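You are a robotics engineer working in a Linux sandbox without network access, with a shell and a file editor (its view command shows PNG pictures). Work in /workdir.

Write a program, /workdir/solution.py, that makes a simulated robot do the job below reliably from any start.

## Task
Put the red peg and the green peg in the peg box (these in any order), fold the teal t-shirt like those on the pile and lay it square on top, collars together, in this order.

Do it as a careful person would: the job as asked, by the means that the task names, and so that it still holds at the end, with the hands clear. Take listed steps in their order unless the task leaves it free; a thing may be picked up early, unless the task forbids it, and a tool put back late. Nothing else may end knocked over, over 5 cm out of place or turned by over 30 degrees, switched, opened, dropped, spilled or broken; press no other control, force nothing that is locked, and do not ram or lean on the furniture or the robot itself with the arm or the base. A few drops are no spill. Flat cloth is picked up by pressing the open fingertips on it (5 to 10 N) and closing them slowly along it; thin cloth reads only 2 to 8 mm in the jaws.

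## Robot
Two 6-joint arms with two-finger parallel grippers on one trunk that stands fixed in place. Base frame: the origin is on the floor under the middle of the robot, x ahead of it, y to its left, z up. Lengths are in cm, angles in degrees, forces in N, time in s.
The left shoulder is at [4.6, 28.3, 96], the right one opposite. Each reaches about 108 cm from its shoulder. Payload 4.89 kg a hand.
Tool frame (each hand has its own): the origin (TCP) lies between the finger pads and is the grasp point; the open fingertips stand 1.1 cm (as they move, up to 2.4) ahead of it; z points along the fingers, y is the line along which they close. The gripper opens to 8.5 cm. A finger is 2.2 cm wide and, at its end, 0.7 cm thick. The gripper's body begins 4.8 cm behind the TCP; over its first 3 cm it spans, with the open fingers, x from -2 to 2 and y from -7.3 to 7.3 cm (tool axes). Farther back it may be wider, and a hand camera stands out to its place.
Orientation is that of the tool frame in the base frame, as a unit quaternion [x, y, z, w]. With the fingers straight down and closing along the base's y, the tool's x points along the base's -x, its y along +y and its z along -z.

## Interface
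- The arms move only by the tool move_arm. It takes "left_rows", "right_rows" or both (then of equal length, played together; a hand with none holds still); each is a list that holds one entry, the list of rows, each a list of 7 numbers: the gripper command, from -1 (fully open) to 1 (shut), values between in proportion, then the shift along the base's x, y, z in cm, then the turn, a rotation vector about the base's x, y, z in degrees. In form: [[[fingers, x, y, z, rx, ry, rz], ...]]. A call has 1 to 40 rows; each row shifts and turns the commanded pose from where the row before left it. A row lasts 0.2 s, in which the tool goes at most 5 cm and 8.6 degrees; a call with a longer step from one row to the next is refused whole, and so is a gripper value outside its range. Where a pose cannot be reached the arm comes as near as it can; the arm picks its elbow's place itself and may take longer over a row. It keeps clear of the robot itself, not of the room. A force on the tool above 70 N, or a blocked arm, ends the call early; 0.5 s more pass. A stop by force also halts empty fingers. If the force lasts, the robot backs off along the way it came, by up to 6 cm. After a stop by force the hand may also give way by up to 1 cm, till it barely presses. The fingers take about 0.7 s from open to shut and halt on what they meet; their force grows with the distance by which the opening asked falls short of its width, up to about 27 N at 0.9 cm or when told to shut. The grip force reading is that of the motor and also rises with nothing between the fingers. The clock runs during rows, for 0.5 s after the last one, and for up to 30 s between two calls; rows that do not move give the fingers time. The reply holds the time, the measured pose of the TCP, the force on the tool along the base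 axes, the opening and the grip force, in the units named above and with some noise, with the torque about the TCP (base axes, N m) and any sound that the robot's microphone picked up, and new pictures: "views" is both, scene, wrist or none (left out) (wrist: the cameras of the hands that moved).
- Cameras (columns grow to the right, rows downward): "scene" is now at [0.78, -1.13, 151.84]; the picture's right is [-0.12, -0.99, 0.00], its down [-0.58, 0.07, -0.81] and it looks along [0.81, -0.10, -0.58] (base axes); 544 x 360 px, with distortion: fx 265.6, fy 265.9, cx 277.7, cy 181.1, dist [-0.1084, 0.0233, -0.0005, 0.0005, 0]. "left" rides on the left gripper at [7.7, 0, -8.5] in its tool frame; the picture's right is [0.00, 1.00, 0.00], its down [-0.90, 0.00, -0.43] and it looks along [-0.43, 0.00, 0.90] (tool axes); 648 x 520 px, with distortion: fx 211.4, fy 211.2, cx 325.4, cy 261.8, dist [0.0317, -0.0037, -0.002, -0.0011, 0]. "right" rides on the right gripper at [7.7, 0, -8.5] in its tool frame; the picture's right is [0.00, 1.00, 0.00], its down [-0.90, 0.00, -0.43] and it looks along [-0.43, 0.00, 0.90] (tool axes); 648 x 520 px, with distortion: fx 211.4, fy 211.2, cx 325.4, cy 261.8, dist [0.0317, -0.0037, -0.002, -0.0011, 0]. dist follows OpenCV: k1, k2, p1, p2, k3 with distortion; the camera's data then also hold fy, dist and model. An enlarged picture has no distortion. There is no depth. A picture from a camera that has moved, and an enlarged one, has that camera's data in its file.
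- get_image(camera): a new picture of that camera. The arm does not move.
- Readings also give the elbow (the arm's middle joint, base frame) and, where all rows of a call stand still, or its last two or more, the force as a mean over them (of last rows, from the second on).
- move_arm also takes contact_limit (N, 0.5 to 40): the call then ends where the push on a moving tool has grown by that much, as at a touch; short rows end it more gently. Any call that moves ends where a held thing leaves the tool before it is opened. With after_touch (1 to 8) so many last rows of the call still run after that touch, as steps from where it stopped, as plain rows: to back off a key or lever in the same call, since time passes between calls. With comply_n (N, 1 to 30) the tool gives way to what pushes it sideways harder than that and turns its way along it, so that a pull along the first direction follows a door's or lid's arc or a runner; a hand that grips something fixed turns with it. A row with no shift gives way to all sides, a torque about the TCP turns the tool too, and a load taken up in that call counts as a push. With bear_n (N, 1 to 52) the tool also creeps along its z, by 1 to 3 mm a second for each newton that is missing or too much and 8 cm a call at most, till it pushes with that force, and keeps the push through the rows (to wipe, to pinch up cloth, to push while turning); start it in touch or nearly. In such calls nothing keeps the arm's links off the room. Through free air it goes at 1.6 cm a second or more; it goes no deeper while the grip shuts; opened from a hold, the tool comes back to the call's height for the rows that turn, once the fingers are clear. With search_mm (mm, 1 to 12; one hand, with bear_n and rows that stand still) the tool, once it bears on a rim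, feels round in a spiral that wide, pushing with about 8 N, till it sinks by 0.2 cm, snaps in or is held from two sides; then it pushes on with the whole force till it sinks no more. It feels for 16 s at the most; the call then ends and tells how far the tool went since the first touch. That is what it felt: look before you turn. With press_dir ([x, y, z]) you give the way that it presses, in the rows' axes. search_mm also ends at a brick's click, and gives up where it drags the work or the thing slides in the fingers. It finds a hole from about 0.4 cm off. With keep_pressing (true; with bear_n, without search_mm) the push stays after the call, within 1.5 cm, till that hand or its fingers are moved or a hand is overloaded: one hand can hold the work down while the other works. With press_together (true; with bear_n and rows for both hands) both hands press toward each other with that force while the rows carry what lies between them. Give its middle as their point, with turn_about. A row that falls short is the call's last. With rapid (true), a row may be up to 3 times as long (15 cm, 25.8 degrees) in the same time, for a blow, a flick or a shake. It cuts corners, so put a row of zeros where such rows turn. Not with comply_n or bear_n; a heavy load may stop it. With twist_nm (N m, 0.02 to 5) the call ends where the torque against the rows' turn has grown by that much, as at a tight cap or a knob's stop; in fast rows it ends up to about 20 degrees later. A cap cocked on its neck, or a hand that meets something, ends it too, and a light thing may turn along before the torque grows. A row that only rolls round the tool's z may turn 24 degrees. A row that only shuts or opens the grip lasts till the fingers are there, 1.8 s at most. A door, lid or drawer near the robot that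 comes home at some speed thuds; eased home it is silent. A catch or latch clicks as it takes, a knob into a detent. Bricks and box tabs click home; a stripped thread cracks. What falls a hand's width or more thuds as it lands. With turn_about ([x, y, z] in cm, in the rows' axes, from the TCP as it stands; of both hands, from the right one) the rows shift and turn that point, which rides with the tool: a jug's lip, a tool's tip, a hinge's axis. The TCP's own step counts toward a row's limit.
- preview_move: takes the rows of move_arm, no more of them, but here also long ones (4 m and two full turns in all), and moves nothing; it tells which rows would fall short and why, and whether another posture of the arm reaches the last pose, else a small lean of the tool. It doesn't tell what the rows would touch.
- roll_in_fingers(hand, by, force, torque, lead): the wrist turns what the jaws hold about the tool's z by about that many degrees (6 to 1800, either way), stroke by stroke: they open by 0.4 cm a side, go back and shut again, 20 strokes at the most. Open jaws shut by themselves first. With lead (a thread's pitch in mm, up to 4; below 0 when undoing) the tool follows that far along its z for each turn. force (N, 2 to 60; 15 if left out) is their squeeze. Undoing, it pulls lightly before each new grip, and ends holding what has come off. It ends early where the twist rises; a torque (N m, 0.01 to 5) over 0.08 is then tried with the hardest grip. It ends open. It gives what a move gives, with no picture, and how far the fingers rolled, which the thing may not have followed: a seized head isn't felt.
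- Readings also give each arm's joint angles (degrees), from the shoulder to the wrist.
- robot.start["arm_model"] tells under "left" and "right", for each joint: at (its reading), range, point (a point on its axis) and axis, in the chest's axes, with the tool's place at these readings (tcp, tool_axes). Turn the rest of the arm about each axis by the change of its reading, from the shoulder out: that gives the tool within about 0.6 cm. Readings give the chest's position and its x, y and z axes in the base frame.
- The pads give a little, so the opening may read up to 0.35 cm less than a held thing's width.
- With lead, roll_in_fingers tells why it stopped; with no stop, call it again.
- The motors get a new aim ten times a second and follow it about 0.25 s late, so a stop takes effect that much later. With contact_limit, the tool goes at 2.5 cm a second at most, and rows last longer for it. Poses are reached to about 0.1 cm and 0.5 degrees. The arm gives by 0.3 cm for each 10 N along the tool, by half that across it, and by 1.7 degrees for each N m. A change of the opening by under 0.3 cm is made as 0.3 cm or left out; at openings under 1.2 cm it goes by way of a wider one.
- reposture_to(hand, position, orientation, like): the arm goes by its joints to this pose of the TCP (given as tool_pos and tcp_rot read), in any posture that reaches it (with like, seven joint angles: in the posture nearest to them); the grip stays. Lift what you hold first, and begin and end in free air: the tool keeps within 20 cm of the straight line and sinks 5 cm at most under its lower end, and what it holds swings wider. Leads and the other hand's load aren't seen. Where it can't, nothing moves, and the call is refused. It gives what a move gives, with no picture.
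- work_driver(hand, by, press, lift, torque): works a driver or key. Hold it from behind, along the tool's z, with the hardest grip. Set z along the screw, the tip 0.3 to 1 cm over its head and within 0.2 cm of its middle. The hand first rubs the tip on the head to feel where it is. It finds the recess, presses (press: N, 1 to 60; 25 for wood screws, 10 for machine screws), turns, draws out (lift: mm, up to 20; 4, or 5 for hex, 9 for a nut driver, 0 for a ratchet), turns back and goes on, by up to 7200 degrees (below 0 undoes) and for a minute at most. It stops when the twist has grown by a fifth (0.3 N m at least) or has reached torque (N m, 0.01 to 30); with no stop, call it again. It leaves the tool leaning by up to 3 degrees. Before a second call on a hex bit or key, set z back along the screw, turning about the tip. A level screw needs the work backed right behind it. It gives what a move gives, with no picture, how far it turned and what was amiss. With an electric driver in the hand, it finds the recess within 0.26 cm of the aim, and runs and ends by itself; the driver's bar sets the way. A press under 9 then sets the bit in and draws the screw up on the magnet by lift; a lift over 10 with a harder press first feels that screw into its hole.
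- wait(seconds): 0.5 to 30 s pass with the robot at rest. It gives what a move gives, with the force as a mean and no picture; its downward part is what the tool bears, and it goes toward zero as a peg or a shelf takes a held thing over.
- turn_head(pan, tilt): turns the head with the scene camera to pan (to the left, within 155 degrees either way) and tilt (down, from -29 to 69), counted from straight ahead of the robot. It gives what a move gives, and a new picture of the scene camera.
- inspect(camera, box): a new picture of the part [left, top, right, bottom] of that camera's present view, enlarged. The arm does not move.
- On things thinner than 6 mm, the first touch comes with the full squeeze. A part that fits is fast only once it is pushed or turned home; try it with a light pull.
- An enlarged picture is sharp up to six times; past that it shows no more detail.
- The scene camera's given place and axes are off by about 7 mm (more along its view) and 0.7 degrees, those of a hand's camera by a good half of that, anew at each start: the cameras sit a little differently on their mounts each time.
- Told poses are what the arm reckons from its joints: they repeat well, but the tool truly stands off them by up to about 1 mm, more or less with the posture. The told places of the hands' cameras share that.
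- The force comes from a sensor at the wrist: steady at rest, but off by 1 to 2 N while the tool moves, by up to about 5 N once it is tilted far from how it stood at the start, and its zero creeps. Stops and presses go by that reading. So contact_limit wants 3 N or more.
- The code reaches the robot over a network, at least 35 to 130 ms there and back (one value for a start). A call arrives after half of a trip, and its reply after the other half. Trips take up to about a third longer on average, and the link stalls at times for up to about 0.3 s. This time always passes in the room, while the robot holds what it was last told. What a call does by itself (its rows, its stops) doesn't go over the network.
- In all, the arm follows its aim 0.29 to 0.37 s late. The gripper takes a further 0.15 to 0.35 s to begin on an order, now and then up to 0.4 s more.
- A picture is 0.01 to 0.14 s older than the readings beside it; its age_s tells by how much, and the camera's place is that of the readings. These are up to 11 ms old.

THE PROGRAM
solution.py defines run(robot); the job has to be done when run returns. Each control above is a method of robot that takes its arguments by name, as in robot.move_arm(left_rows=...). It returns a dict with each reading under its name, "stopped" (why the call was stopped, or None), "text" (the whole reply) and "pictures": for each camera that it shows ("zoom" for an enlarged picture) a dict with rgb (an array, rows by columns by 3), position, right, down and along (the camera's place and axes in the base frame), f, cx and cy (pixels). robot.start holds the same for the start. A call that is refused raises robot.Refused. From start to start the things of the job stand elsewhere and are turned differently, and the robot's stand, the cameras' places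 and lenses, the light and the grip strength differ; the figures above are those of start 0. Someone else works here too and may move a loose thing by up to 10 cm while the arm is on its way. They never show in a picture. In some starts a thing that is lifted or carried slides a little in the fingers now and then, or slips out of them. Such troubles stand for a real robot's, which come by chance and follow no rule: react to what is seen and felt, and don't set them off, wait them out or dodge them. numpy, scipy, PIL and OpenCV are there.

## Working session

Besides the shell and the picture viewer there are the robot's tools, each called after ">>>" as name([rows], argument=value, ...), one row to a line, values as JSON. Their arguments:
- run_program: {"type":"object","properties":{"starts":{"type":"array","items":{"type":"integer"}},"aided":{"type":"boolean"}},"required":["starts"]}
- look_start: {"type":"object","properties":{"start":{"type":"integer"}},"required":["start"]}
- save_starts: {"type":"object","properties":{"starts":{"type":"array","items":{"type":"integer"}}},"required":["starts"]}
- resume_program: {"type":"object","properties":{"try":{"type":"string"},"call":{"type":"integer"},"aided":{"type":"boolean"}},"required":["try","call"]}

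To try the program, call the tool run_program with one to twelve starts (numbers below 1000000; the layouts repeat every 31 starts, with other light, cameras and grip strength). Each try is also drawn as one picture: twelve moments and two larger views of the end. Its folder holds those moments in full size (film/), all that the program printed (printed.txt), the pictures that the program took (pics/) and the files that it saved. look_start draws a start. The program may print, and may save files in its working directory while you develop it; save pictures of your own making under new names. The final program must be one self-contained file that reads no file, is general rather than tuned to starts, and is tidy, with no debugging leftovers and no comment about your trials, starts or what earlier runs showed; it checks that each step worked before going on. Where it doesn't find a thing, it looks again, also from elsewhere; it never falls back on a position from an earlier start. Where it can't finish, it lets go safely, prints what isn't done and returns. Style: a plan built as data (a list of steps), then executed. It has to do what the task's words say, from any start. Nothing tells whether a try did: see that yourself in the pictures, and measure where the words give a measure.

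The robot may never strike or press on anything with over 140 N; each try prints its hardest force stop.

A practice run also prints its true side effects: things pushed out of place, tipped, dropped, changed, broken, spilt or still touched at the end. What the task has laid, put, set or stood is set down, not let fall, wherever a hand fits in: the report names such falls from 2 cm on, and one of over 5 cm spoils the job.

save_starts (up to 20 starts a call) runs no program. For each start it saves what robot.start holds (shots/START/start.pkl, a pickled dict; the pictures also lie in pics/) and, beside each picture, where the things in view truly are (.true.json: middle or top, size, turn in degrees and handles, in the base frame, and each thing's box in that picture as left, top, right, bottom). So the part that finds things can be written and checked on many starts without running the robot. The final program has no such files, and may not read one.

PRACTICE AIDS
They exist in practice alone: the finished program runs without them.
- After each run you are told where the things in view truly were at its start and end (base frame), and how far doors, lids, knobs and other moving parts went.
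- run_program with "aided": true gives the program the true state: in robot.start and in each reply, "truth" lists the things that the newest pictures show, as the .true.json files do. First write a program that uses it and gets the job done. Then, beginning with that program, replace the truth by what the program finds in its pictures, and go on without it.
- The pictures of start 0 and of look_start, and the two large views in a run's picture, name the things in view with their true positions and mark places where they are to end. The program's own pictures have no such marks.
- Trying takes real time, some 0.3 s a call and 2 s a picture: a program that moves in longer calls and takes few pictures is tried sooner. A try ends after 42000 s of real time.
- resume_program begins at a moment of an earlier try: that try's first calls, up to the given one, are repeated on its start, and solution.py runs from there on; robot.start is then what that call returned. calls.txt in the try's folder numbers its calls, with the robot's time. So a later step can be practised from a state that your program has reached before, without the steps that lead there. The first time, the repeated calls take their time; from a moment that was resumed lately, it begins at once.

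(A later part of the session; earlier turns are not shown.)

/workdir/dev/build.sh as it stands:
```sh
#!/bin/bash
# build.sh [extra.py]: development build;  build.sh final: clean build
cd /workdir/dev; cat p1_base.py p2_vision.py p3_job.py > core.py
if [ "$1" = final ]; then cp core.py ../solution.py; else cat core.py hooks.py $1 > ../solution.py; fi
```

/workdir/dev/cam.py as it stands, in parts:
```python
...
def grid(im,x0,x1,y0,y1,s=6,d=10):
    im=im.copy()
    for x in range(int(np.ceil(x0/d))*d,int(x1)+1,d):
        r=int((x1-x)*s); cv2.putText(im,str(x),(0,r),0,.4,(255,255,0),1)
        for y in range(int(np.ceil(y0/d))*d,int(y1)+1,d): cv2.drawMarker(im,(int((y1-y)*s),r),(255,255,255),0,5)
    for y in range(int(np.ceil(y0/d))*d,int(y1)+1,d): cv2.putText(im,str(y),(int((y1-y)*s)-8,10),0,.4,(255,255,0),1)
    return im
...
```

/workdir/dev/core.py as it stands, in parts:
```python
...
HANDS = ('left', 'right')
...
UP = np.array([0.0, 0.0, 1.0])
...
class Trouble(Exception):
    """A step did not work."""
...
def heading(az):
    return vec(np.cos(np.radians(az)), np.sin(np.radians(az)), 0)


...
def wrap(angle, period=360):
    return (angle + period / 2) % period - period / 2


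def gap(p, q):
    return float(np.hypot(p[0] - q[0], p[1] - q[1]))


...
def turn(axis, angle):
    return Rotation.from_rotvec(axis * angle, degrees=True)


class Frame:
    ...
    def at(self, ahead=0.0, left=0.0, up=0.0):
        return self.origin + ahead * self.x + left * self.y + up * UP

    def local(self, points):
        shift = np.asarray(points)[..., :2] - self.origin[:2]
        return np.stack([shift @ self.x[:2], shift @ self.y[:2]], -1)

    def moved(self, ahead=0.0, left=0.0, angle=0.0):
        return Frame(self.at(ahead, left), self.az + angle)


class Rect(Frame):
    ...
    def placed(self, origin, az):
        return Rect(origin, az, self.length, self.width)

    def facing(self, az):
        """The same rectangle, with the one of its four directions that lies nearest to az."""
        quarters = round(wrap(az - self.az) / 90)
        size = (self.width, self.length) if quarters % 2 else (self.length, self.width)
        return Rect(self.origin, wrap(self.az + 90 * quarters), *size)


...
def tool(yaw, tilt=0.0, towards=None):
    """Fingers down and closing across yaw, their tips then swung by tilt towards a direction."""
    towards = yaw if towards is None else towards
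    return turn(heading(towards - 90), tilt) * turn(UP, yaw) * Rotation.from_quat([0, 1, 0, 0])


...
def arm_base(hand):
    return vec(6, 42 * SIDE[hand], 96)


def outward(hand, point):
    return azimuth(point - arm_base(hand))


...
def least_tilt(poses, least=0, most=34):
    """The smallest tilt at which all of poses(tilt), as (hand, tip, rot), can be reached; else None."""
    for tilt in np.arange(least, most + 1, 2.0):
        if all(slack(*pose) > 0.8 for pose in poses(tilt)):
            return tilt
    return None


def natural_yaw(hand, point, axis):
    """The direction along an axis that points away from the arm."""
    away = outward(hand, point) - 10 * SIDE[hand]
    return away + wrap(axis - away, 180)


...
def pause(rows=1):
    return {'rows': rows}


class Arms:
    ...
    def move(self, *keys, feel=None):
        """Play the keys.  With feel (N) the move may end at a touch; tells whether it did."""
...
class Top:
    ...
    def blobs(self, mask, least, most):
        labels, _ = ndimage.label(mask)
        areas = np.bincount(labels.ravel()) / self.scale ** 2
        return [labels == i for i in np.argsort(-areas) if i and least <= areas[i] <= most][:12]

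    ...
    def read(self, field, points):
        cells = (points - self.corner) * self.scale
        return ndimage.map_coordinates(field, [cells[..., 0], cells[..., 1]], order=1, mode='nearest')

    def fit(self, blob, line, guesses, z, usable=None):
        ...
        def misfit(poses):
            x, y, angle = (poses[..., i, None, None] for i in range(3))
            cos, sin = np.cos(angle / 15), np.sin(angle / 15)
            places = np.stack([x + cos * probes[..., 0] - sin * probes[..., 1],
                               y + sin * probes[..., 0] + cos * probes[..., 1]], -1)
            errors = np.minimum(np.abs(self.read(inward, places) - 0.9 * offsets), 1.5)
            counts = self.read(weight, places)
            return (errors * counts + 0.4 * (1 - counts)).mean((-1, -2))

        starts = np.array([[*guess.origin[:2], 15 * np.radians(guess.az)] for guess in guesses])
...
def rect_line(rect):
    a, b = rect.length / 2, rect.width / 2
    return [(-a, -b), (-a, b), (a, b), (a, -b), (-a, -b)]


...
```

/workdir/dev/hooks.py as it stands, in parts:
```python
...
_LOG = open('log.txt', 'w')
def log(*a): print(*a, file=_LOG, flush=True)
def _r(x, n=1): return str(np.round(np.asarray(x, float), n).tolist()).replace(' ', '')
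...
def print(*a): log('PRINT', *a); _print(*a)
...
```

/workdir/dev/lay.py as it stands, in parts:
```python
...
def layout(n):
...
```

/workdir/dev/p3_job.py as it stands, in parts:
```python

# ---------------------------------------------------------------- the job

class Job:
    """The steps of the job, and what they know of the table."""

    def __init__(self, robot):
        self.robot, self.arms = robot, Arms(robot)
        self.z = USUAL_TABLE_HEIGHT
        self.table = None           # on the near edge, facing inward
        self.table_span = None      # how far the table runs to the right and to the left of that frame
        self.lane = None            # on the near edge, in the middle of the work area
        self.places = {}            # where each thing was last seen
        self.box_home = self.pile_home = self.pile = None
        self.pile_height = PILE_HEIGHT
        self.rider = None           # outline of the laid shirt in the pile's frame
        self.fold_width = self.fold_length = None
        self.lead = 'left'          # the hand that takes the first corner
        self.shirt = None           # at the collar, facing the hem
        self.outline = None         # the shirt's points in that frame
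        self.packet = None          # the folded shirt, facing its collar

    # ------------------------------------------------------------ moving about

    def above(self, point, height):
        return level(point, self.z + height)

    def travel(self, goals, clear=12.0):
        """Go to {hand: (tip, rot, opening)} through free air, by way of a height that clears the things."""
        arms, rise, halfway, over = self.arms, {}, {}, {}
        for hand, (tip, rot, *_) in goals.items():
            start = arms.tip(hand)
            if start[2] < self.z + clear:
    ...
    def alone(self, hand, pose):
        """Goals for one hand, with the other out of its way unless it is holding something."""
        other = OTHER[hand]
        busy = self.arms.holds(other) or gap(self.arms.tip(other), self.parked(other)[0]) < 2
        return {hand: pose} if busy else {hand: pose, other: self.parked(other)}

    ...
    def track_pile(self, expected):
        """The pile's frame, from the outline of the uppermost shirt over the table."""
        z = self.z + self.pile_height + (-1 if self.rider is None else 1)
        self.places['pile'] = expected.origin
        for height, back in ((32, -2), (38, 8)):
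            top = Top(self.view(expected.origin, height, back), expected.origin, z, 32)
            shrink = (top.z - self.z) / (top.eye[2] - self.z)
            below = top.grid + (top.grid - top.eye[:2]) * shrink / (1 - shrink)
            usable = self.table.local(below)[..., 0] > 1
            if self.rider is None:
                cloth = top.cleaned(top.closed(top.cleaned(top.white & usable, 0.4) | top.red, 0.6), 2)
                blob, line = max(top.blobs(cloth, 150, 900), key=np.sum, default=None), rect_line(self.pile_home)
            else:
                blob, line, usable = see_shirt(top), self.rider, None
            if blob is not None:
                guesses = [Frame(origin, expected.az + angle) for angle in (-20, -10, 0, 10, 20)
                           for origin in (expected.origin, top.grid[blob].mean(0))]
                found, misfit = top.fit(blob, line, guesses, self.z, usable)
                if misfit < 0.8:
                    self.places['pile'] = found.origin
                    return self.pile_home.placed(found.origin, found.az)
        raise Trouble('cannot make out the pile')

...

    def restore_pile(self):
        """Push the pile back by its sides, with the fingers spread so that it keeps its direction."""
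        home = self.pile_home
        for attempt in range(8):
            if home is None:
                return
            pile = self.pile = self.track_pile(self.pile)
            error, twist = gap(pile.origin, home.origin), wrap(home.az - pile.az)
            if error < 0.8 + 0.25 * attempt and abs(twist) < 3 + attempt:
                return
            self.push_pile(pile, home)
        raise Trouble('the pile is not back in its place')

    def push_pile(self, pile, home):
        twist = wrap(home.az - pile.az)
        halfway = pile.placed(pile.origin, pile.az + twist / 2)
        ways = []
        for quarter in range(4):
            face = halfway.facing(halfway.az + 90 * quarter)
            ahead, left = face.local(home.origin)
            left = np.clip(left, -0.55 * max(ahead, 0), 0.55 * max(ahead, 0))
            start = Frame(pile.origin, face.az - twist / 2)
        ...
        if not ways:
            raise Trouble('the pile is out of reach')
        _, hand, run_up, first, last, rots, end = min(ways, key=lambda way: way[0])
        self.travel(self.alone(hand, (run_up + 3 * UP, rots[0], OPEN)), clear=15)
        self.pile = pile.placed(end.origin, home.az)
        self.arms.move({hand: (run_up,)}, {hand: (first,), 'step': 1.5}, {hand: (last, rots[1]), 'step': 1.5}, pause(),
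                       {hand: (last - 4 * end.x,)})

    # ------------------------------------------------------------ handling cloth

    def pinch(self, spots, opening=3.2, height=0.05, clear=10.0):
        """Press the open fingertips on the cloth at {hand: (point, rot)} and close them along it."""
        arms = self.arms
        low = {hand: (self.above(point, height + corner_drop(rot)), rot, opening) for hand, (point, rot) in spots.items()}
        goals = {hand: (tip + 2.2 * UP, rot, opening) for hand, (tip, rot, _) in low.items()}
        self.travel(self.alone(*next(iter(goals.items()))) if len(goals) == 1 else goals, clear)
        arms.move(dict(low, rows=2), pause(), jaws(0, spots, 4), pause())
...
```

```bash
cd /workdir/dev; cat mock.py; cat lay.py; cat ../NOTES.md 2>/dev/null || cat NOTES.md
```

```text
import sys,os,pickle,json,io,contextlib,numpy as np,cv2
from scipy.spatial.transform import Rotation as Rot
from lay import layout
import core as C
from core import vec,Frame,Rect,UP,heading,gap,wrap
COL=dict(table=(165,125,80),floor=(150,138,115),teal=(80,130,135),blue=(42,70,108),red=(130,42,30),green=(60,105,55),white=(175,170,150))
HALF=[(2,0),(0,6),(4.6,14.4),(11,26.2),(21.1,20.6),(19.2,17),(46.4,17)]
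def sym(h): return h+[(t,-s) for t,s in h[::-1]]
class Refused(Exception): pass
class M:
    Refused=Refused
    def __init__(s,n):
        s.start=pickle.load(open(f'/workdir/shots/{n}/start.pkl','rb')); s.st={k:v for k,v in s.start.items() if k!='pictures'}; s.st['text']=''
        th,o,eu,ev,a=layout(n); s.T=Frame((*o,74),a); s.T=s.T.moved(.5); rng=np.random.default_rng(n); s.rng=rng
        F=lambda t,d=0:Frame((*t['centre'][:2],74),t['yaw']+d)
        s.o=dict(red=F(th['red peg']),green=F(th['green peg']),box=F(th['peg box']),pile=F(th['folded t-shirt'],90) if 'folded t-shirt' in th else s.T.moved(rng.uniform(19,32),rng.uniform(-42,-36),rng.uniform(-24,24)))
        s.home={k:s.o[k] for k in ('box','pile')}
        s.shirt=[s.T.at(24+a,b,.5) for a,b in ((0,14.6),(6,8),(11.4,3.4),(7,-6),(.6,-13.4),(-6,-8),(-12.4,-3.4),(-7,7))]; s.print=None; s.held={}; s.w={h:8.5 for h in C.HANDS}; s.worst={}; s.folds=0; s.pan=0; s.onpile=None; s.calls=0
    def tip(s,h): R=Rot.from_quat(s.st[h+'_tcp_rot']); return vec(*s.st[h+'_tool_pos'])+C.tip_lead(s.w[h])*R.apply(UP),R
    def hf(s,h): p,R=s.tip(h); return Frame((*p[:2],74),C.azimuth(R.as_matrix()[:,1]))
    def stack(s):
        f=sys._getframe(2); d={}
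        while f: d.setdefault(f.f_code.co_name,f.f_locals); f=f.f_back
        return d
    def move_arm(s,rapid=False,contact_limit=None,**kw):
        st=s.stack(); hs=[h for h in C.HANDS if h+'_rows' in kw]; n=len(kw[hs[0]+'_rows'][0]); assert 1<=n<=40; s.st['stopped']=None; s.calls+=1
        nm=[k for k in st if k not in ('move','travel','call','f','view','pinch')][0]+('~' if 'travel' in st else '')
        job=st['move']['self'] and [v['self'] for v in st.values() if type(v.get('self')).__name__=='Job'][0]
        for i in range(n):
            for h in hs:
                r=kw[h+'_rows'][0][i]; assert np.linalg.norm(r[1:4])<=(15 if rapid else 5) and np.linalg.norm(r[4:])<=(25.8 if rapid else 8.6) and -1<=r[0]<=1,r
                s.st[h+'_tool_pos']=(vec(*s.st[h+'_tool_pos'])+r[1:4]).tolist(); s.st[h+'_tcp_rot']=(Rot.from_rotvec(r[4:],degrees=True)*Rot.from_quat(s.st[h+'_tcp_rot'])).as_quat()
                w0=s.w[h]; s.w[h]=w=(1-r[0])*4.25; p,R=s.tip(h); m=C.slack(h,p,R)
                if m<-0.15: s.worst[nm+':'+h[0]]=min(s.worst.get(nm+':'+h[0],9),round(m,1))
                cam=p-2.4*R.apply(UP)+R.apply(vec(7.7,0,-8.5))
                if cam[2]<74+4.3 and s.T.local(cam)[0]>-2: s.worst[nm+':cam']=round(cam[2]-74,1)
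                onp=(np.abs(s.o['pile'].local(p))<(12,10.7)).all(); floor=80.2 if onp else 74
                def grab(*ks): s.held[h]=[(k,s.hf(h).local(s.o[k].origin),s.o[k].az-s.hf(h).az) for k in ks]
                s.st[h+'_opening']=max(w,s.st[h+'_opening'] if h in s.held and w<.01 else 0)
                if w<.01<=w0:
                    k=[k for k in ('red','green') if gap(s.o[k].origin,p)<1.5 and p[2]<75.3]
                    if k: grab(k[0]); s.st[h+'_opening']=1.4
                    elif 'move_box' in st: grab('box',*[k for k in ('red','green') if gap(s.o[k].origin,s.o['box'].origin)<5]); s.st[h+'_opening']=.3
                    elif 'pinch' in st: grab(); s.st[h+'_opening']=.25
                if w0<.01<=w and h in s.held:
                    del s.held[h]; L=job.lane
                    if h=='right' and 'lay_diagonal' in st:
                        a,b=s.tip('left')[0],L.at(37,-28); d=Frame((*a[:2],74),C.azimuth(b-a)); P=np.array(sym(HALF))-(11,26.2); e=vec(.634,-.773); al=P@e; de=P@vec(-.773,-.634)
                        s.shirt=[d.at(x-2.4,-abs(y),.5) for x,y in zip(al,de) if y>-.5]; s.shirt=[d.at(-2.4,0,.5),d.at(54,0,.5)]+[d.at(x-2.4,-y,.5) for x,y in zip(al[7:],de[7:]) if y>1]+[d.at(x-2.4,-y,.5) for x,y in zip(al[:3],de[:3])]
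                    if h=='right' and 'shake_out' in st:
                        s.S=L.moved(1.5,.5,2); s.shirt=[s.S.at(t,x,.5) for t,x in sym([(2,0),(0,6),(4.6,14.4),(6,16),(17,22),(19.5,20),(19,17),(46.4,17)])]; s.folds=0
                    if 'fold_in' in st:
                        s.folds+=1
                        if s.folds==4: s.shirt=[s.S.at(t,x,.5) for t,x in sym([(2,0),(0,6),(2.4,10.4),(46.4,10.4)])]
                    if h=='right' and 'fold_half' in st: s.shirt=[s.S.at(t,x,1) for t,x in sym([(1.5,10.4),(24,10.4),(25.5,6),(24,0)][::-1])]
                    if h=='right' and 'stack' in st: s.onpile=[(t-13.5,x) for t,x in sym([(1.5,10.4),(24,10.4),(25.5,6),(24,0)][::-1])]
                if 'fold_half' in st and h in s.held and p[2]>90: s.shirt=[s.S.at(t,x,.5) for t,x in sym([(5,0),(5,10.4),(23,10.4)])]
                if 'lay_diagonal' in st and len(s.held)==1 and h in s.held and p[2]>105: L=job.lane; s.shirt=[L.at(15+a,b,.5) for a,b in ((0,-11),(4,-4),(7,12),(-7,12),(-4,-5))]
                if 'slide_pile' in st and onp and p[2]-C.corner_drop(R)<79.9 and h not in s.held: grab('pile')
                if 'slide_pile' in st or 'track_pile' in st:
                    if p[2]>81 and h in s.held: del s.held[h]
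                for k,l,a in s.held.get(h,[]): s.o[k]=s.hf(h).moved(l[0],l[1],a)
                if contact_limit and p[2]-C.corner_drop(R)<floor: s.st[h+'_tool_pos'][2]+=floor-p[2]+C.corner_drop(R); s.st['stopped']='touch'
            if s.st['stopped']: break
        if 'push_pile' in st and 'travel' not in st: e=st['push_pile']['self'].pile; s.o['pile']=Frame(e.origin,e.az).moved(*s.rng.normal(0,.4,2),s.rng.normal(0,1.5))
        s.st['clock']+=n*.2+.7
        return dict(s.st)
    def turn_head(s,pan,tilt): s.pan=pan; return s.get_image('scene')
    def inspect(s,camera,box): return s.get_image(camera)
    def get_image(s,camera):
        if camera=='scene': al=heading(s.pan)*.766-UP*.643; rt=heading(s.pan-90); p=dict(position=vec(1,0,151.8),right=rt,down=np.cross(al,rt),along=al,f=266,cx=272,cy=180); W,H=544,360
        else:
            R=Rot.from_quat(s.st[camera+'_tcp_rot']); p=dict(position=vec(*s.st[camera+'_tool_pos'])+R.apply(vec(7.7,0,-8.5)),right=R.apply(vec(0,1,0)),down=R.apply(vec(-.903,0,-.43)),along=R.apply(vec(-.43,0,.903)),f=211,cx=324,cy=260); W,H=648,520
        X,Y=np.meshgrid((np.arange(W)-p['cx'])/p['f'],(np.arange(H)-p['cy'])/p['f']); D=p['along']+X[...,None]*p['right']+Y[...,None]*p['down']; im=np.zeros((H,W,3),np.uint8); im[:]=COL['floor']
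        def draw(P,c):
            P=np.array(P); k=(P[0,2]-p['position'][2])/np.minimum(D[...,2],-1e-3); Q=p['position'][:2]+k[...,None]*D[...,:2]; lo=P[:,:2].min(0)-1; sz=((P[:,:2].max(0)+1-lo)*8).astype(int)
            m=np.zeros(sz[::-1],np.uint8); cv2.fillPoly(m,[((P[:,:2]-lo)*8).round().astype(np.int32)],1); im[cv2.remap(m,((Q-lo)*8).astype(np.float32),None,cv2.INTER_NEAREST)>0]=COL[c]
        rc=lambda f,a,b,h:[f.at(x*a/2,y*b/2,h) for x,y in ((1,1),(-1,1),(-1,-1),(1,-1))]
        draw(rc(s.T.moved(40),80,130,0),'table'); draw(rc(s.o['box'],11,13,3.5),'blue')
        for k in ('red','green'): draw(rc(s.o[k],7.2,1.6,.8),k)
        if not s.onpile: draw(s.shirt,'teal')
        draw(rc(s.o['pile'],22.7,20.2,5.2),'white'); draw(rc(s.o['pile'].moved(-7.5),7,7,5.2),'red')
        if s.onpile: draw([s.o['pile'].at(a,b,7.2) for a,b in s.onpile],'teal')
        if camera!='scene':
            for sg in (1,-1):
                x=22*s.w[camera]/2; cv2.fillPoly(im,[np.array([(324+sg*a,b) for a,b in ((x-10,300),(x+12,300),(x+240,520),(0,520),(0,420),(x-20,400))],np.int32)],(22,22,22))
        p['rgb']=im; s.st['clock']+=.2; return dict(s.st,pictures={camera:p})
if __name__=='__main__':
    os.makedirs('/workdir/tmp/mock',exist_ok=True); os.chdir('/workdir/tmp/mock')
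    for n in sys.argv[1:]:
        os.system('rm -f *.pkl *.st'); g={'__name__':'sol'}; exec(compile(open('/workdir/solution.py').read(),'/workdir/solution.py','exec'),g); m=M(int(n)); out=io.StringIO()
        with contextlib.redirect_stdout(out): g['run'](m)
        lane=[l.strip() for l in open('log.txt') if 'lane' in l and 'F(' in l] if os.path.exists('log.txt') else ''
        print(n,'t%d c%d'%(m.st['clock'],m.calls),lane and lane[0][5:30],out.getvalue().replace('\n','|')[-250:],{k:float(v) for k,v in m.worst.items()},[round(gap(m.o[k].origin,m.home[k].origin),1) for k in m.home],flush=True)
import json,numpy as np
def layout(n):
    th={}
    for c in ['left','right','scene']:
        for t in json.load(open(f'/workdir/shots/{n}/pics/000_{c}.true.json'))['things']:
            if t['name']=='folded t-shirt' and t['centre'][2]<78.5: continue
            th[t['name']]=t
    if 'peg box' not in th and 'eid pegs' in th: t=th['eid pegs']; th['peg box']=dict(centre=t['top'],size=[11,13],yaw=t['yaw'])
    a={22:-45,29:45}.get(n%31,0); eu=np.array([np.cos(np.radians(a)),np.sin(np.radians(a))]); ev=np.array([-eu[1],eu[0]])
    o=np.array(th['teal t-shirt']['centre'][:2])-24.5*eu
    return th,o,eu,ev,a
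def rect(c,sx,sy,yaw):
    a=np.radians(yaw); R=np.array([[np.cos(a),-np.sin(a)],[np.sin(a),np.cos(a)]])
    return np.array(c[:2])+np.array([[-1,-1],[1,-1],[1,1],[-1,1]])*[sx/2,sy/2]@R.T
HALF=[(0,2),(6.2,0),(14.3,3.5),(26.5,10),(21.5,20),(17,17.5),(17,43.3)]
OUT=np.array(HALF+[(-s,t) for s,t in HALF[::-1][:-1]])
if __name__=='__main__':
    import cv2
    tiles=[]
    for n in range(31):
        th,o,eu,ev,a=layout(n); T=lambda P:np.stack([(np.array(P)[...,:2]-o)@eu,(np.array(P)[...,:2]-o)@ev],-1)
        s=2.2; px=lambda q:np.stack([(55-q[...,1])*s,(55-q[...,0])*s],-1).round().astype(np.int32)
        im=np.full((150,250,3),255,np.uint8); im[:int(55*s)]=(190,215,235)
        for k,col in (('peg box',(255,0,0)),('folded t-shirt',(120,120,120))):
            if k in th: t=th[k]; cv2.fillPoly(im,[px(T(rect(t['centre'],*t['size'][:2],t['yaw'])))],col)
        for k,col in (('red peg',(0,0,255)),('green peg',(0,160,0))):
            if k in th: t=th[k]; cv2.fillPoly(im,[px(T(rect(t['centre'],*t['size'][:2],t['yaw'])))],col)
        for y,col in ((42,(0,0,200)),(-42,(0,130,0))):
            c=px(T([6,y])); cv2.circle(im,tuple(int(x) for x in c),int(104*s),col,1)
        b=T(th['peg box']['centre']) if 'peg box' in th else [25,32]; p=T(th['folded t-shirt']['centre']) if 'folded t-shirt' in th else [25,-39]
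        vc=(b[1]-7+p[1]+12)/2
        cv2.polylines(im,[px(np.stack([43.3-OUT[:,1],vc+OUT[:,0]],-1))],True,(150,150,0),1)
        cv2.polylines(im,[px(np.stack([OUT[:,1],vc+OUT[:,0]],-1))],True,(200,0,200),1)
        cv2.putText(im,f'{n} x0={o[0]:.0f} y={o[1]:.0f}',(2,145),0,.45,(0,0,0),1); im[:,-1]=0; im[-1]=0; tiles.append(im)
    tiles+=[tiles[0]*0]*5
    cv2.imwrite('/workdir/tmp/a.png',np.vstack([np.hstack(tiles[i:i+6]) for i in range(0,36,6)]))
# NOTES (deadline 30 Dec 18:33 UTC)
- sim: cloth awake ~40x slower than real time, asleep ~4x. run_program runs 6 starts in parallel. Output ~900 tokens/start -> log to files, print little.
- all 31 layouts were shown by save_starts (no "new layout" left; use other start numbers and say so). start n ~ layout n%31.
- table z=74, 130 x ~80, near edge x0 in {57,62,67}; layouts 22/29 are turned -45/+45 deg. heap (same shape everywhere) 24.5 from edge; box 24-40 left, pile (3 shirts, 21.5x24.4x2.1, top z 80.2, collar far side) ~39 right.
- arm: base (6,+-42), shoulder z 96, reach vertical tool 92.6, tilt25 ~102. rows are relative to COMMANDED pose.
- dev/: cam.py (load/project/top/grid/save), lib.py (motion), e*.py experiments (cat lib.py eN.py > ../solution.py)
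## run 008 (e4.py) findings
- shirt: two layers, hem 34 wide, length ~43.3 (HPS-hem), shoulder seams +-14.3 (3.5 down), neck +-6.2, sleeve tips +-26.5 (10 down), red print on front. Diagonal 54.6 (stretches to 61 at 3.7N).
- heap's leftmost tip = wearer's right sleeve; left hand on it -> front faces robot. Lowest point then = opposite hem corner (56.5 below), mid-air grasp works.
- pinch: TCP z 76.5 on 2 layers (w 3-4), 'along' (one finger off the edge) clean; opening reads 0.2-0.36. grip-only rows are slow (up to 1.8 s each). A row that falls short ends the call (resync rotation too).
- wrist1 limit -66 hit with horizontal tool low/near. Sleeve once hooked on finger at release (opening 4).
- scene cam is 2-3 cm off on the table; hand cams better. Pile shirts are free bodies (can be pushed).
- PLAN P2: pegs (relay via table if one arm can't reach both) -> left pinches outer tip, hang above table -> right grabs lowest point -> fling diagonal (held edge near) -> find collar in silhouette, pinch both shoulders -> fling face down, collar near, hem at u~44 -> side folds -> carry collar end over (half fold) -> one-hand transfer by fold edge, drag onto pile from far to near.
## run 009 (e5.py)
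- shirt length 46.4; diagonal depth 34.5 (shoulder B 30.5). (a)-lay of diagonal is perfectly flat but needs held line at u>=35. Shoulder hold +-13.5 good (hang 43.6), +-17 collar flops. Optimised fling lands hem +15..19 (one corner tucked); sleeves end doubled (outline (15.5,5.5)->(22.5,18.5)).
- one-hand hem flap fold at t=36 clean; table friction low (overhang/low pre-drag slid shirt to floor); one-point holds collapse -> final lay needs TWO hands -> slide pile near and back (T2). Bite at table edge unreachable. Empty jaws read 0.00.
```

```bash
cd /workdir/dev; sed -i "s/^def log(\*a): print(\*a, file=_LOG, flush=True)/def log(*a): _LOG.write(' '.join(map(str, a)) + '\\\\n'); _LOG.flush()/" hooks.py; grep -n "^def log" hooks.py; ./build.sh; time python3 mock.py 4 0 2>&1 | tail -30
```

```text
6:def log(*a): _LOG.write(' '.join(map(str, a)) + '\n'); _LOG.flush()
4 t219 c88 F([57.7,-5.5],-0) 5.93 (2 Done.| {} [0.0, 0.7]
0 t362 c155 F([67.5,1.7],-0) 1.30 (24 push the pile back: the pile is not back in its place|push the pile back: the pile is not back in its place|Not done: push the pile back| {} [0.0, 11.5]
real	0m11.997s
user	0m10.694s
sys	0m1.096s
```

```bash
cd /workdir/dev; grep -n -A60 "STEP push the pile" ../tmp/mock/log.txt | cut -c1-170 | head -50; grep -n "track" ../tmp/mock/log.txt | head -12
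```

```text
135:STEP push the pile back call 130
136-132 PIC 132_track_pile right t239.8
137-   fit (F([73.4,-22.6],0),0.14)
138-   track R([73.4,-22.6],0,23.1x20.7) 
139-134 restore_pile.push_pile n27 t248.0 r4 r[83.3,-29.9,76.0] F[0.0,0.0,0.0] o8.50  
140-136 PIC 136_track_pile right t250.3
141-   fit (F([97.0,-42.4],-22),0.14)
142-   track R([97.0,-42.4],-22,23.1x20.7) 
143-138 restore_pile.push_pile n8 t254.7 r4 r[84.9,-32.0,76.0] F[0.0,0.0,0.0] o8.50  
144-140 PIC 140_track_pile right t257.0
145-   fit (F([99.3,-44.1],-23),0.14)
146-   track R([99.3,-44.1],-23,23.1x20.7) 
147-142 restore_pile.push_pile n7 t261.0 r4 r[83.1,-37.5,76.0] F[0.0,0.0,0.0] o8.50  
148-144 PIC 144_track_pile right t263.3
149-   fit (F([98.6,-44.1],-22),0.14)
150-   track R([98.6,-44.1],-22,23.1x20.7) 
151-146 restore_pile.push_pile n7 t267.5 r5 r[85.0,-31.8,76.0] F[0.0,0.0,0.0] o8.50  
152-148 PIC 148_track_pile right t269.8
153-   fit (F([97.8,-43.8],-24),0.14)
154-   track R([97.8,-43.8],-24,23.1x20.7) 
155-150 restore_pile.push_pile n8 t274.2 r5 r[84.9,-32.5,76.0] F[0.0,0.0,0.0] o8.50  
156-152 PIC 152_track_pile right t276.5
157-   fit (F([98.3,-44.9],-23),0.15)
158-   track R([98.3,-44.9],-23,23.1x20.7) 
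159-154 restore_pile.push_pile n7 t280.7 r5 r[84.7,-32.7,76.0] F[0.0,0.0,0.0] o8.50  
160-156 PIC 156_track_pile right t283.0
161-   fit (F([98.8,-44.7],-22),0.14)
162-   track R([98.8,-44.7],-22,23.1x20.7) 
163-158 restore_pile.push_pile n7 t287.0 r5 r[82.6,-38.1,76.0] F[0.0,0.0,0.0] o8.50  
164-160 PIC 160_track_pile right t289.3
165-   fit (F([99.1,-45.1],-22),0.15)
166-   track R([99.1,-45.1],-22,23.1x20.7) 
167-162 restore_pile.push_pile n7 t293.3 r5 r[82.9,-38.5,76.0] F[0.0,0.0,0.0] o8.50  
168-PRINT push the pile back: the pile is not back in its place
169-163 let_go n3 t294.6 r5 l[45.0,52.0,107.1] F[0.0,0.0,0.0] o4.50 r[82.7,-38.4,77.0] F[0.0,0.0,0.0] o4.50  
170:STEP push the pile back call 163
171-165 PIC 165_track_pile right t296.9
172-   fit (F([99.5,-45.0],-23),0.14)
173-   track R([99.5,-45.0],-23,23.1x20.7) 
174-167 restore_pile.push_pile n7 t300.9 r5 r[83.2,-38.5,76.0] F[0.0,0.0,0.0] o8.50  
175-169 PIC 169_track_pile right t303.2
176-   fit (F([99.0,-44.9],-22),0.14)
177-   track R([99.0,-44.9],-22,23.1x20.7) 
178-171 restore_pile.push_pile n7 t307.2 r5 r[82.8,-38.3,76.0] F[0.0,0.0,0.0] o8.50  
179-173 PIC 173_track_pile right t309.5
180-   fit (F([98.5,-44.7],-22),0.14)
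181-   track R([98.5,-44.7],-22,23.1x20.7) 
182-175 restore_pile.push_pile n7 t313.7 r6 r[84.4,-33.4,76.0] F[0.0,0.0,0.0] o8.50  
183-177 PIC 177_track_pile right t316.0
184-   fit (F([98.8,-44.7],-22),0.15)
118:116 PIC 116_track_pile right t204.0
120:   track R([94.8,-54.2],-22,23.1x20.7) 
124:121 PIC 121_track_pile right t217.0
126:   track R([73.4,-22.6],0,23.1x20.7) 
136:132 PIC 132_track_pile right t239.8
138:   track R([73.4,-22.6],0,23.1x20.7) 
140:136 PIC 136_track_pile right t250.3
142:   track R([97.0,-42.4],-22,23.1x20.7) 
144:140 PIC 140_track_pile right t257.0
146:   track R([99.3,-44.1],-23,23.1x20.7) 
148:144 PIC 144_track_pile right t263.3
150:   track R([98.6,-44.1],-22,23.1x20.7) 
```

```bash
cd /workdir/dev; python3 - <<'E'
s=open('p3_job.py').read()
a=s.index("    def restore_pile(self):"); b=s.index("    # ------------------------------------------------------------ handling cloth")
new='''    def restore_pile(self):
        """Push the pile back by its sides, with the fingers spread so that it keeps its direction."""
        home = self.pile_home
        if home is None:
            return
        for attempt in range(8):
            pile = self.pile = self.track_pile(self.pile)
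            if gap(pile.origin, home.origin) < 1.2 + 0.3 * attempt and abs(wrap(home.az - pile.az)) < 5 + attempt:
                return
            ways = pushes(pile, home)
            if not ways:
                raise Trouble('the pile is out of reach')
            push = min(ways, key=lambda way: way.cost + 3 * min(then.cost for then in [way] + pushes(way.end, home)))
            hand, (tip, rot) = push.hand, push.path[0]
            self.travel(self.alone(hand, (tip + 3 * UP, rot, 7.5)), clear=15)
            self.pile = push.end
            self.arms.move({hand: push.path[0]}, *[{hand: pose, 'step': 1.5} for pose in push.path[1:3]], pause(),
                           {hand: push.path[3]})
        raise Trouble('the pile is not back in its place')

'''
s=s[:a]+new+s[b:]
s=s.replace('''# ---------------------------------------------------------------- the job
''','''# ---------------------------------------------------------------- the job

Push = namedtuple('Push', 'cost hand path end')


def pushes(pile, home):
    """The pushes within reach that take the pile towards its place, each against one of its sides."""
    twist, found = wrap(home.az - pile.az), []
    for quarter in range(4):
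        face = pile.facing(pile.az + 90 * quarter)
        halfway = face.moved(0, 0, twist / 2)
        ahead, left = halfway.local(home.origin)
        ahead = max(ahead, 0.1)
        left = np.clip(left, -0.5 * ahead, 0.5 * ahead)
        end = halfway.moved(ahead, left, twist / 2)
        back, aside = -face.length / 2 - 1.3, -face.length / 2 * left / ahead
        stations = [(face, back - 4), (face, back), (end, back), (end, back - 4)]
        for hand in HANDS:
            yaw = natural_yaw(hand, face.at(back), face.az) - face.az

            def path(lean):
                tips = [(frame.at(along, aside, 1.0 + lean / 25), frame.az) for frame, along in stations]
                return [(tip, turn(heading(outward(hand, tip) - 90), lean) * tool(az + yaw, 18, az)) for tip, az in tips]

            lean = least_tilt(lambda lean: [(hand, *pose) for pose in path(lean)], most=14)
            if lean is not None:
                cost = gap(end.origin, home.origin) + 0.03 * lean + 0.003 * gap(end.origin, arm_base(hand))
                found.append(Push(cost, hand, path(lean), pile.placed(end.origin, home.az)))
    return found

''')
open('p3_job.py','w').write(s)
E
./build.sh; time python3 mock.py $(seq 0 30) 2>&1 | cut -c1-330
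```

```text
0 t439 c155 F([67.5,1.7],-0) 1.30 (24 push the pile back: the pile is not back in its place|push the pile back: the pile is not back in its place|Not done: push the pile back| {} [0.0, 38.0]
1 t434 c155 F([67.5,1.7],-0) 1.30 (24 push the pile back: the pile is not back in its place|push the pile back: the pile is not back in its place|Not done: push the pile back| {} [0.1, 33.8]
2 t97 c51 [] e back: cannot make out the pile|push the pile back: cannot make out the pile|Not done: make room for folding; spread the shirt face down; fold its sides in; fold it in half; bring the pile within reach; lay the shirt on the pile; push the pile back| {} [0.0, 0.0]
3 t118 c59 [] e back: cannot make out the pile|push the pile back: cannot make out the pile|Not done: make room for folding; spread the shirt face down; fold its sides in; fold it in half; bring the pile within reach; lay the shirt on the pile; push the pile back| {} [0.0, 11.7]
4 t359 c131 F([57.7,-5.5],-0) 5.93 (2 push the pile back: the pile is not back in its place|push the pile back: the pile is not back in its place|Not done: push the pile back| {} [0.0, 17.8]
5 t410 c141 F([62.5,-4.3],0) 2.49 (24 push the pile back: the pile is not back in its place|push the pile back: the pile is not back in its place|Not done: push the pile back| {} [0.0, 32.1]
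6 t410 c155 F([62.5,-4.3],0) 2.49 (24 push the pile back: the pile is not back in its place|push the pile back: the pile is not back in its place|Not done: push the pile back| {} [0.0, 28.3]
7 t459 c155 F([67.5,1.7],-0) 1.30 (24 push the pile back: the pile is not back in its place|push the pile back: the pile is not back in its place|Not done: push the pile back| {} [0.0, 35.5]
8 t190 c82 F([57.6,6.4],-0) 8.37 (24 ng under the fingers|bring the pile within reach: cannot make out the pile|push the pile back: cannot make out the pile|push the pile back: cannot make out the pile|Not done: bring the pile within reach; lay the shirt on the pile; push the pile back| {} [0.0, 0.0]
9 t101 c53 [] e back: cannot make out the pile|push the pile back: cannot make out the pile|Not done: make room for folding; spread the shirt face down; fold its sides in; fold it in half; bring the pile within reach; lay the shirt on the pile; push the pile back| {} [0.0, 0.0]
10 t212 c94 F([62.5,9.3],-0) 2.59 (24 pile is out of reach|bring the pile within reach: cannot make out the pile|push the pile back: cannot make out the pile|push the pile back: cannot make out the pile|Not done: bring the pile within reach; lay the shirt on the pile; push the pile back| {} [0.0, 0.0]
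11 t486 c152 F([62.6,-4.0],0) 2.62 (24 push the pile back: the pile is not back in its place|push the pile back: the pile is not back in its place|Not done: push the pile back| {} [0.0, 42.1]
12 t208 c93 F([62.6,13.1],0) 2.63 (24 ot make out the pile|bring the pile within reach: cannot make out the pile|push the pile back: cannot make out the pile|push the pile back: cannot make out the pile|Not done: bring the pile within reach; lay the shirt on the pile; push the pile back| {} [0.0, 11.7]
13 t484 c162 F([62.6,-5.0],0) 2.07 (24 push the pile back: the pile is not back in its place|push the pile back: the pile is not back in its place|Not done: push the pile back| {} [0.0, 43.6]
14 t452 c155 F([67.5,1.7],-0) 1.30 (24 push the pile back: the pile is not back in its place|push the pile back: the pile is not back in its place|Not done: push the pile back| {} [0.1, 36.4]
15 t425 c145 F([67.5,1.7],-0) 1.30 (24 push the pile back: the pile is not back in its place|push the pile back: the pile is not back in its place|Not done: push the pile back| {} [0.0, 36.1]
16 t181 c80 F([57.6,19.2],0) 4.09 (24 pile is out of reach|bring the pile within reach: cannot make out the pile|push the pile back: cannot make out the pile|push the pile back: cannot make out the pile|Not done: bring the pile within reach; lay the shirt on the pile; push the pile back| {} [0.0, 0.0]
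17 t349 c131 F([57.6,19.2],0) 4.09 (24 push the pile back: the pile is not back in its place|push the pile back: the pile is not back in its place|Not done: push the pile back| {} [0.0, 17.8]
18 t363 c131 F([62.6,0.5],0) 5.03 (24. push the pile back: the pile is not back in its place|push the pile back: the pile is not back in its place|Not done: push the pile back| {} [0.0, 24.2]
19 t444 c147 F([62.6,-6.0],0) 1.51 (24 push the pile back: the pile is not back in its place|push the pile back: the pile is not back in its place|Not done: push the pile back| {} [0.0, 39.4]
20 t189 c82 F([57.6,7.4],-0) 7.85 (24 ng under the fingers|bring the pile within reach: cannot make out the pile|push the pile back: cannot make out the pile|push the pile back: cannot make out the pile|Not done: bring the pile within reach; lay the shirt on the pile; push the pile back| {} [0.0, 0.0]
21 t374 c145 F([57.6,14.2],0) 6.75 (24 push the pile back: the pile is not back in its place|push the pile back: the pile is not back in its place|Not done: push the pile back| {} [0.0, 13.7]
22 t245 c147 [] : the red peg does not get into the box|Not done: put the red peg in the box; put the green peg in the box; make room for folding; spread the shirt face down; fold its sides in; fold it in half; bring the pile within reach; lay the shirt on the pile| {} [0.0, 0.0]
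23 t363 c131 F([62.6,2.5],0) 5.87 (24. push the pile back: the pile is not back in its place|push the pile back: the pile is not back in its place|Not done: push the pile back| {} [0.0, 23.5]
24 t213 c95 F([57.7,22.0],0) 2.49 (24 ot make out the pile|bring the pile within reach: cannot make out the pile|push the pile back: cannot make out the pile|push the pile back: cannot make out the pile|Not done: bring the pile within reach; lay the shirt on the pile; push the pile back| {} [0.0, 4.6]
25 t184 c80 F([57.7,22.0],0) 2.49 (24 pile is out of reach|bring the pile within reach: cannot make out the pile|push the pile back: cannot make out the pile|push the pile back: cannot make out the pile|Not done: bring the pile within reach; lay the shirt on the pile; push the pile back| {} [0.0, 0.0]
26 t372 c131 F([62.6,3.5],0) 5.41 (24. push the pile back: the pile is not back in its place|push the pile back: the pile is not back in its place|Not done: push the pile back| {} [0.0, 19.9]
27 t189 c82 F([62.5,12.3],-0) 2.51 (2 ng under the fingers|bring the pile within reach: cannot make out the pile|push the pile back: cannot make out the pile|push the pile back: cannot make out the pile|Not done: bring the pile within reach; lay the shirt on the pile; push the pile back| {} [0.0, 0.0]
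28 t504 c162 F([62.6,-5.0],0) 2.07 (24 push the pile back: the pile is not back in its place|push the pile back: the pile is not back in its place|Not done: push the pile back| {} [0.1, 42.0]
29 t219 c94 F([50.5,30.9],45) -17.74  pile is out of reach|bring the pile within reach: cannot make out the pile|push the pile back: cannot make out the pile|push the pile back: cannot make out the pile|Not done: bring the pile within reach; lay the shirt on the pile; push the pile back| {'lay_diagonal:r': -12.4, 'look_at_lane~:
30 t358 c131 F([57.6,20.2],0) 3.53 (24 push the pile back: the pile is not back in its place|push the pile back: the pile is not back in its place|Not done: push the pile back| {} [0.0, 20.7]
real	3m35.324s
user	3m25.123s
sys	0m12.089s
```

```bash
cd /workdir/dev; sed -i "s/if 'push_pile' in st and 'travel' not in st: e=st\['push_pile'\]/if 'restore_pile' in st and 'travel' not in st: e=st['restore_pile']/" mock.py; python3 - <<'E'
from lay import *
for n in range(31):
    th,o,eu,ev,a=layout(n); t=th.get('folded t-shirt'); print(n,o.round(0),t and (t['centre'],t['yaw'],t['size']))
E
python3 mock.py 2; grep -A25 "STEP make room" ../tmp/mock/log.txt | cut -c1-170|head -24
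```

```text
0 [ 67. -14.] None
1 [ 67. -14.] None
2 [57. 26.] None
3 [62. 21.] ([86.8, -16.3, 79.2], -114.0, [21.5, 24.4, 2.1])
4 [57. -4.] ([78.7, -43.7, 79.2], -87.0, [21.5, 24.4, 2.1])
5 [62. -9.] ([94.3, -47.8, 79.2], -67.0, [21.5, 24.4, 2.1])
6 [62. -9.] None
7 [ 67. -14.] ([89.7, -54.3, 79.2], -75.0, [21.5, 24.4, 2.1])
8 [57.  6.] ([78.4, -33.9, 79.2], -67.0, [21.5, 24.4, 2.1])
9 [67. 16.] None
10 [62. 11.] None
11 [ 62. -29.] None
12 [62. 21.] None
13 [ 62. -29.] None
14 [ 67. -14.] ([90.1, -55.0, 79.2], -100.0, [21.5, 24.4, 2.1])
15 [ 67. -14.] ([90.2, -54.6, 79.2], -111.0, [21.5, 24.4, 2.1])
16 [57. 16.] ([79.5, -23.5, 79.2], -80.0, [21.5, 24.4, 2.1])
17 [57. 16.] ([81.2, -20.0, 79.2], -103.0, [21.5, 24.4, 2.1])
18 [62.  1.] ([91.1, -38.1, 79.2], -97.0, [21.5, 24.4, 2.1])
19 [ 62. -29.] None
20 [57.  6.] None
21 [57. 16.] ([75.5, -23.3, 79.2], -84.0, [21.5, 24.4, 2.1])
22 [ 66. -22.] ([59.9, -71.6, 79.2], -114.0, [21.5, 24.4, 2.1])
23 [62.  1.] None
24 [57. 26.] ([86.5, -11.5, 79.2], -94.0, [21.5, 24.4, 2.1])
25 [57. 26.] None
26 [62.  1.] ([84.0, -37.8, 79.2], -73.0, [21.5, 24.4, 2.1])
27 [62. 11.] None
28 [ 62. -29.] ([84.8, -68.1, 79.2], -80.0, [21.5, 24.4, 2.1])
29 [64. 16.] None
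30 [57. 16.] None
2 t97 c51 [] e back: cannot make out the pile|push the pile back: cannot make out the pile|Not done: make room for folding; spread the shirt face down; fold its sides in; fold it in half; bring the pile within reach; lay the shirt on the pile; push the pile back| {} [0.0, 0.0]
STEP make room for folding call 42
44 PIC 044_find left t58.3
   see box R([88.3,53.6],75,11.3x13.2) 
46 PIC 046_find right t60.6
   see pile R([79.9,-14.0],15,23.1x20.6) 
48 PIC 048_find right t61.9
   see pile R([79.9,-14.0],15,23.1x20.7) 
50 PIC 050_track_pile right t63.2
   fit (F([95.5,-63.9],46),0.40)
   track R([95.5,-63.9],46,23.1x20.7) 
52 slide_pile.touch n13 t68.8 r2 r[95.4,-64.0,78.0] F[0.0,0.0,0.0] o8.00  
PRINT make room for folding: felt nothing under the fingers
53 let_go n3 t70.1 r2 l[45.0,52.0,107.1] F[0.0,0.0,0.0] o4.50 r[95.3,-64.1,78.8] F[0.0,0.0,0.0] o4.50  
STEP make room for folding call 53
55 PIC 055_find left t72.8
   see box R([88.4,53.6],75,11.3x13.2) 
57 PIC 057_find right t74.9
   see pile None 
59 PIC 059_glance scene t77.0
   see pile None 
61 PIC 061_find right t79.1
   see pile None 
63 PIC 063_find left t81.2
   see pile R([79.9,-14.1],15,23.3x20.8) 
```

```bash
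cd /workdir/dev; python3 - <<'E'
s=open('p2_vision.py').read()
s=s.replace("""            return (errors * counts + 0.4 * (1 - counts)).mean((-1, -2))
""","""            hidden = 1 - counts.mean((-1, -2))
            return (errors * counts).mean((-1, -2)) + 0.4 * hidden + 3 * np.maximum(hidden - 0.45, 0)
""")
open('p2_vision.py','w').write(s)
s=open('p3_job.py').read()
s=s.replace("""            usable = self.table.local(below)[..., 0] > 1
""","""            ahead, left = np.moveaxis(self.table.local(below), -1, 0)
            usable = (ahead > 1) & (left > self.table_span[0] + 3)
""")
s=s.replace("""                blob, line = max(top.blobs(cloth, 150, 900), key=np.sum, default=None), rect_line(self.pile_home)
""","""                blob = min(top.blobs(cloth, 150, 900), key=lambda blob: gap(top.grid[blob].mean(0), expected.origin),
                           default=None)
                line = rect_line(self.pile_home)
""")
open('p3_job.py','w').write(s)
E
./build.sh; cat > mockall.sh <<'E'
#!/bin/bash
cd /workdir/dev; L=${@:-$(seq 0 30)}; A=(); B=(); i=0; for n in $L; do if ((i++%2)); then A+=($n); else B+=($n); fi; done
(MD=mock OMP_NUM_THREADS=1 python3 mock.py ${A[@]} > ../tmp/m1.txt 2>&1 &  MD=mock2 OMP_NUM_THREADS=1 python3 mock.py ${B[@]} > ../tmp/m2.txt 2>&1; wait); cat ../tmp/m1.txt ../tmp/m2.txt | sort -n | cut -c1-260
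E
chmod +x mockall.sh; sed -i "s#os.makedirs('/workdir/tmp/mock',exist_ok=True); os.chdir('/workdir/tmp/mock')#D='/workdir/tmp/'+os.environ.get('MD','mock'); os.makedirs(D,exist_ok=True); os.chdir(D)#; s#replace('\\\\n','|')\[-250:\]#replace('\\\\n','|')[:130]#" mock.py; time ./mockall.sh
```

```text
0 t274 c112 F([67.5,1.7],-0) 1.30 (24 Done.| {} [0.0, 0.7]
1 t274 c112 F([67.5,1.7],-0) 1.30 (24 Done.| {} [0.1, 0.3]
2 t222 c90 F([57.7,22.0],0) 2.49 (24 Done.| {} [0.0, 1.5]
3 t223 c90 F([62.6,13.1],0) 2.63 (24 Done.| {} [0.0, 1.3]
4 t219 c88 F([57.7,-5.5],-0) 5.93 (2 Done.| {} [0.0, 0.7]
5 t242 c98 F([62.5,-4.3],0) 2.49 (24 Done.| {} [0.0, 0.5]
6 t269 c112 F([62.5,-4.3],0) 2.49 (24 Done.| {} [0.0, 0.7]
7 t266 c109 F([67.5,1.7],-0) 1.30 (24 Done.| {} [0.0, 0.1]
8 t214 c85 F([57.6,6.4],-0) 8.37 (24 Done.| {} [0.0, 0.8]
9 t226 c90 F([67.5,3.2],0) 1.04 (24. Done.| {} [0.0, 0.6]
10 t249 c102 F([62.5,9.3],-0) 2.59 (24 Done.| {} [0.0, 0.5]
11 t282 c124 F([62.6,-4.0],0) 2.62 (24 bring the pile within reach: cannot make out the pile|bring the pile within reach: cannot make out the pile|push the pile back: ca {} [2.2, 0.0]
12 t222 c90 F([62.6,13.1],0) 2.63 (24 Done.| {} [0.0, 0.7]
13 t267 c118 F([62.6,-5.0],0) 2.07 (24 bring the pile within reach: cannot make out the pile|bring the pile within reach: cannot make out the pile|push the pile back: ca {} [0.0, 0.0]
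14 t277 c112 F([67.5,1.7],-0) 1.30 (24 Done.| {} [0.1, 1.2]
15 t256 c102 F([67.5,1.7],-0) 1.30 (24 Done.| {} [0.0, 0.3]
16 t211 c85 F([57.6,19.2],0) 4.09 (24 Done.| {} [0.0, 0.3]
17 t219 c88 F([57.6,19.2],0) 4.09 (24 Done.| {} [0.0, 1.0]
18 t221 c88 F([62.6,0.5],0) 5.03 (24. Done.| {} [0.0, 0.9]
19 t221 c97 F([62.6,-6.0],0) 1.51 (24 bring the pile within reach: cannot make out the pile|bring the pile within reach: cannot make out the pile|push the pile back: ca {} [0.0, 0.0]
20 t219 c88 F([57.6,7.4],-0) 7.85 (24 Done.| {} [0.0, 0.5]
21 t237 c99 F([57.6,14.2],0) 6.75 (24 Done.| {} [0.0, 0.7]
22 t245 c147 [] put the red peg in the box: the red peg does not get into the box|put the red peg in the box: the red peg does not get into the bo {} [0.0, 0.0]
23 t221 c88 F([62.6,2.5],0) 5.87 (24. Done.| {} [0.0, 0.3]
24 t222 c90 F([57.7,22.0],0) 2.49 (24 Done.| {} [0.0, 1.4]
25 t219 c88 F([57.7,22.0],0) 2.49 (24 Done.| {} [0.0, 0.5]
26 t214 c85 F([62.6,3.5],0) 5.41 (24. Done.| {} [0.0, 1.4]
27 t221 c88 F([62.5,12.3],-0) 2.51 (2 Done.| {} [0.0, 0.5]
28 t276 c122 F([62.6,-5.0],0) 2.07 (24 bring the pile within reach: cannot make out the pile|bring the pile within reach: cannot make out the pile|push the pile back: ca {} [0.1, 0.0]
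29 t209 c88 F([50.5,30.9],45) -17.74  bring the pile within reach: the pile is out of reach|bring the pile within reach: the pile is out of reach|Not done: bring the pi {'lay_diagonal:r': -12.4, 'look_at_lane~:r': -18.0, 'shake_out:l': -1.3, 'look_at_lane~:l':
30 t218 c88 F([57.6,20.2],0) 3.53 (24 Done.| {} [0.0, 0.6]
real	1m20.009s
user	2m27.724s
sys	0m6.418s
```

```bash
cd /workdir/dev; python3 mock.py 11; grep -E "table|PRINT" ../tmp/mock/log.txt | cut -c1-170|head; grep -A14 "STEP bring" ../tmp/mock/log.txt | cut -c1-170|head -24
```

```text
11 t282 c124 F([62.6,-4.0],0) 2.62 (24 bring the pile within reach: cannot make out the pile|bring the pile within reach: cannot make out the pile|push the pile back: ca {} [2.2, 0.0]
STEP look over the table call 0
8 feel_table.touch n37 t14.8 r0 l[69.3,0.1,76.2] F[0.0,0.0,0.0] o3.20 touch 
   table F([62.6,-28.0],0) [-24.7,64.2] 74.00
PRINT bring the pile within reach: cannot make out the pile
PRINT bring the pile within reach: cannot make out the pile
PRINT push the pile back: cannot make out the pile
PRINT push the pile back: cannot make out the pile
PRINT put the box back: cannot find the box
PRINT put the box back: cannot find the box
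PRINT Not done: bring the pile within reach; lay the shirt on the pile; push the pile back; put the box back
STEP bring the pile within reach call 105
107 PIC 107_find right t191.5
   see pile R([83.3,-67.8],5,23.2x20.6) 
109 PIC 109_track_pile right t192.8
111 PIC 111_track_pile right t194.3
PRINT bring the pile within reach: cannot make out the pile
112 let_go n3 t195.6 r4 l[45.0,52.0,107.1] F[0.0,0.0,0.0] o4.50 r[75.7,-65.3,114.1] F[0.0,0.0,0.0] o4.50  
STEP bring the pile within reach call 112
114 PIC 114_track_pile right t197.1
116 PIC 116_track_pile right t198.6
PRINT bring the pile within reach: cannot make out the pile
117 let_go n3 t199.9 r4 l[45.0,52.0,107.1] F[0.0,0.0,0.0] o4.50 r[75.7,-65.3,114.1] F[0.0,0.0,0.0] o4.50  
STEP push the pile back call 117
119 PIC 119_track_pile right t201.4
121 PIC 121_track_pile right t202.9
PRINT push the pile back: cannot make out the pile
122 let_go n3 t204.2 r4 l[45.0,52.0,107.1] F[0.0,0.0,0.0] o4.50 r[75.7,-65.3,114.1] F[0.0,0.0,0.0] o4.50  
STEP push the pile back call 122
124 PIC 124_track_pile right t205.7
126 PIC 126_track_pile right t207.2
PRINT push the pile back: cannot make out the pile
127 let_go n3 t208.5 r4 l[45.0,52.0,107.1] F[0.0,0.0,0.0] o4.50 r[75.7,-65.3,114.1] F[0.0,0.0,0.0] o4.50  
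```

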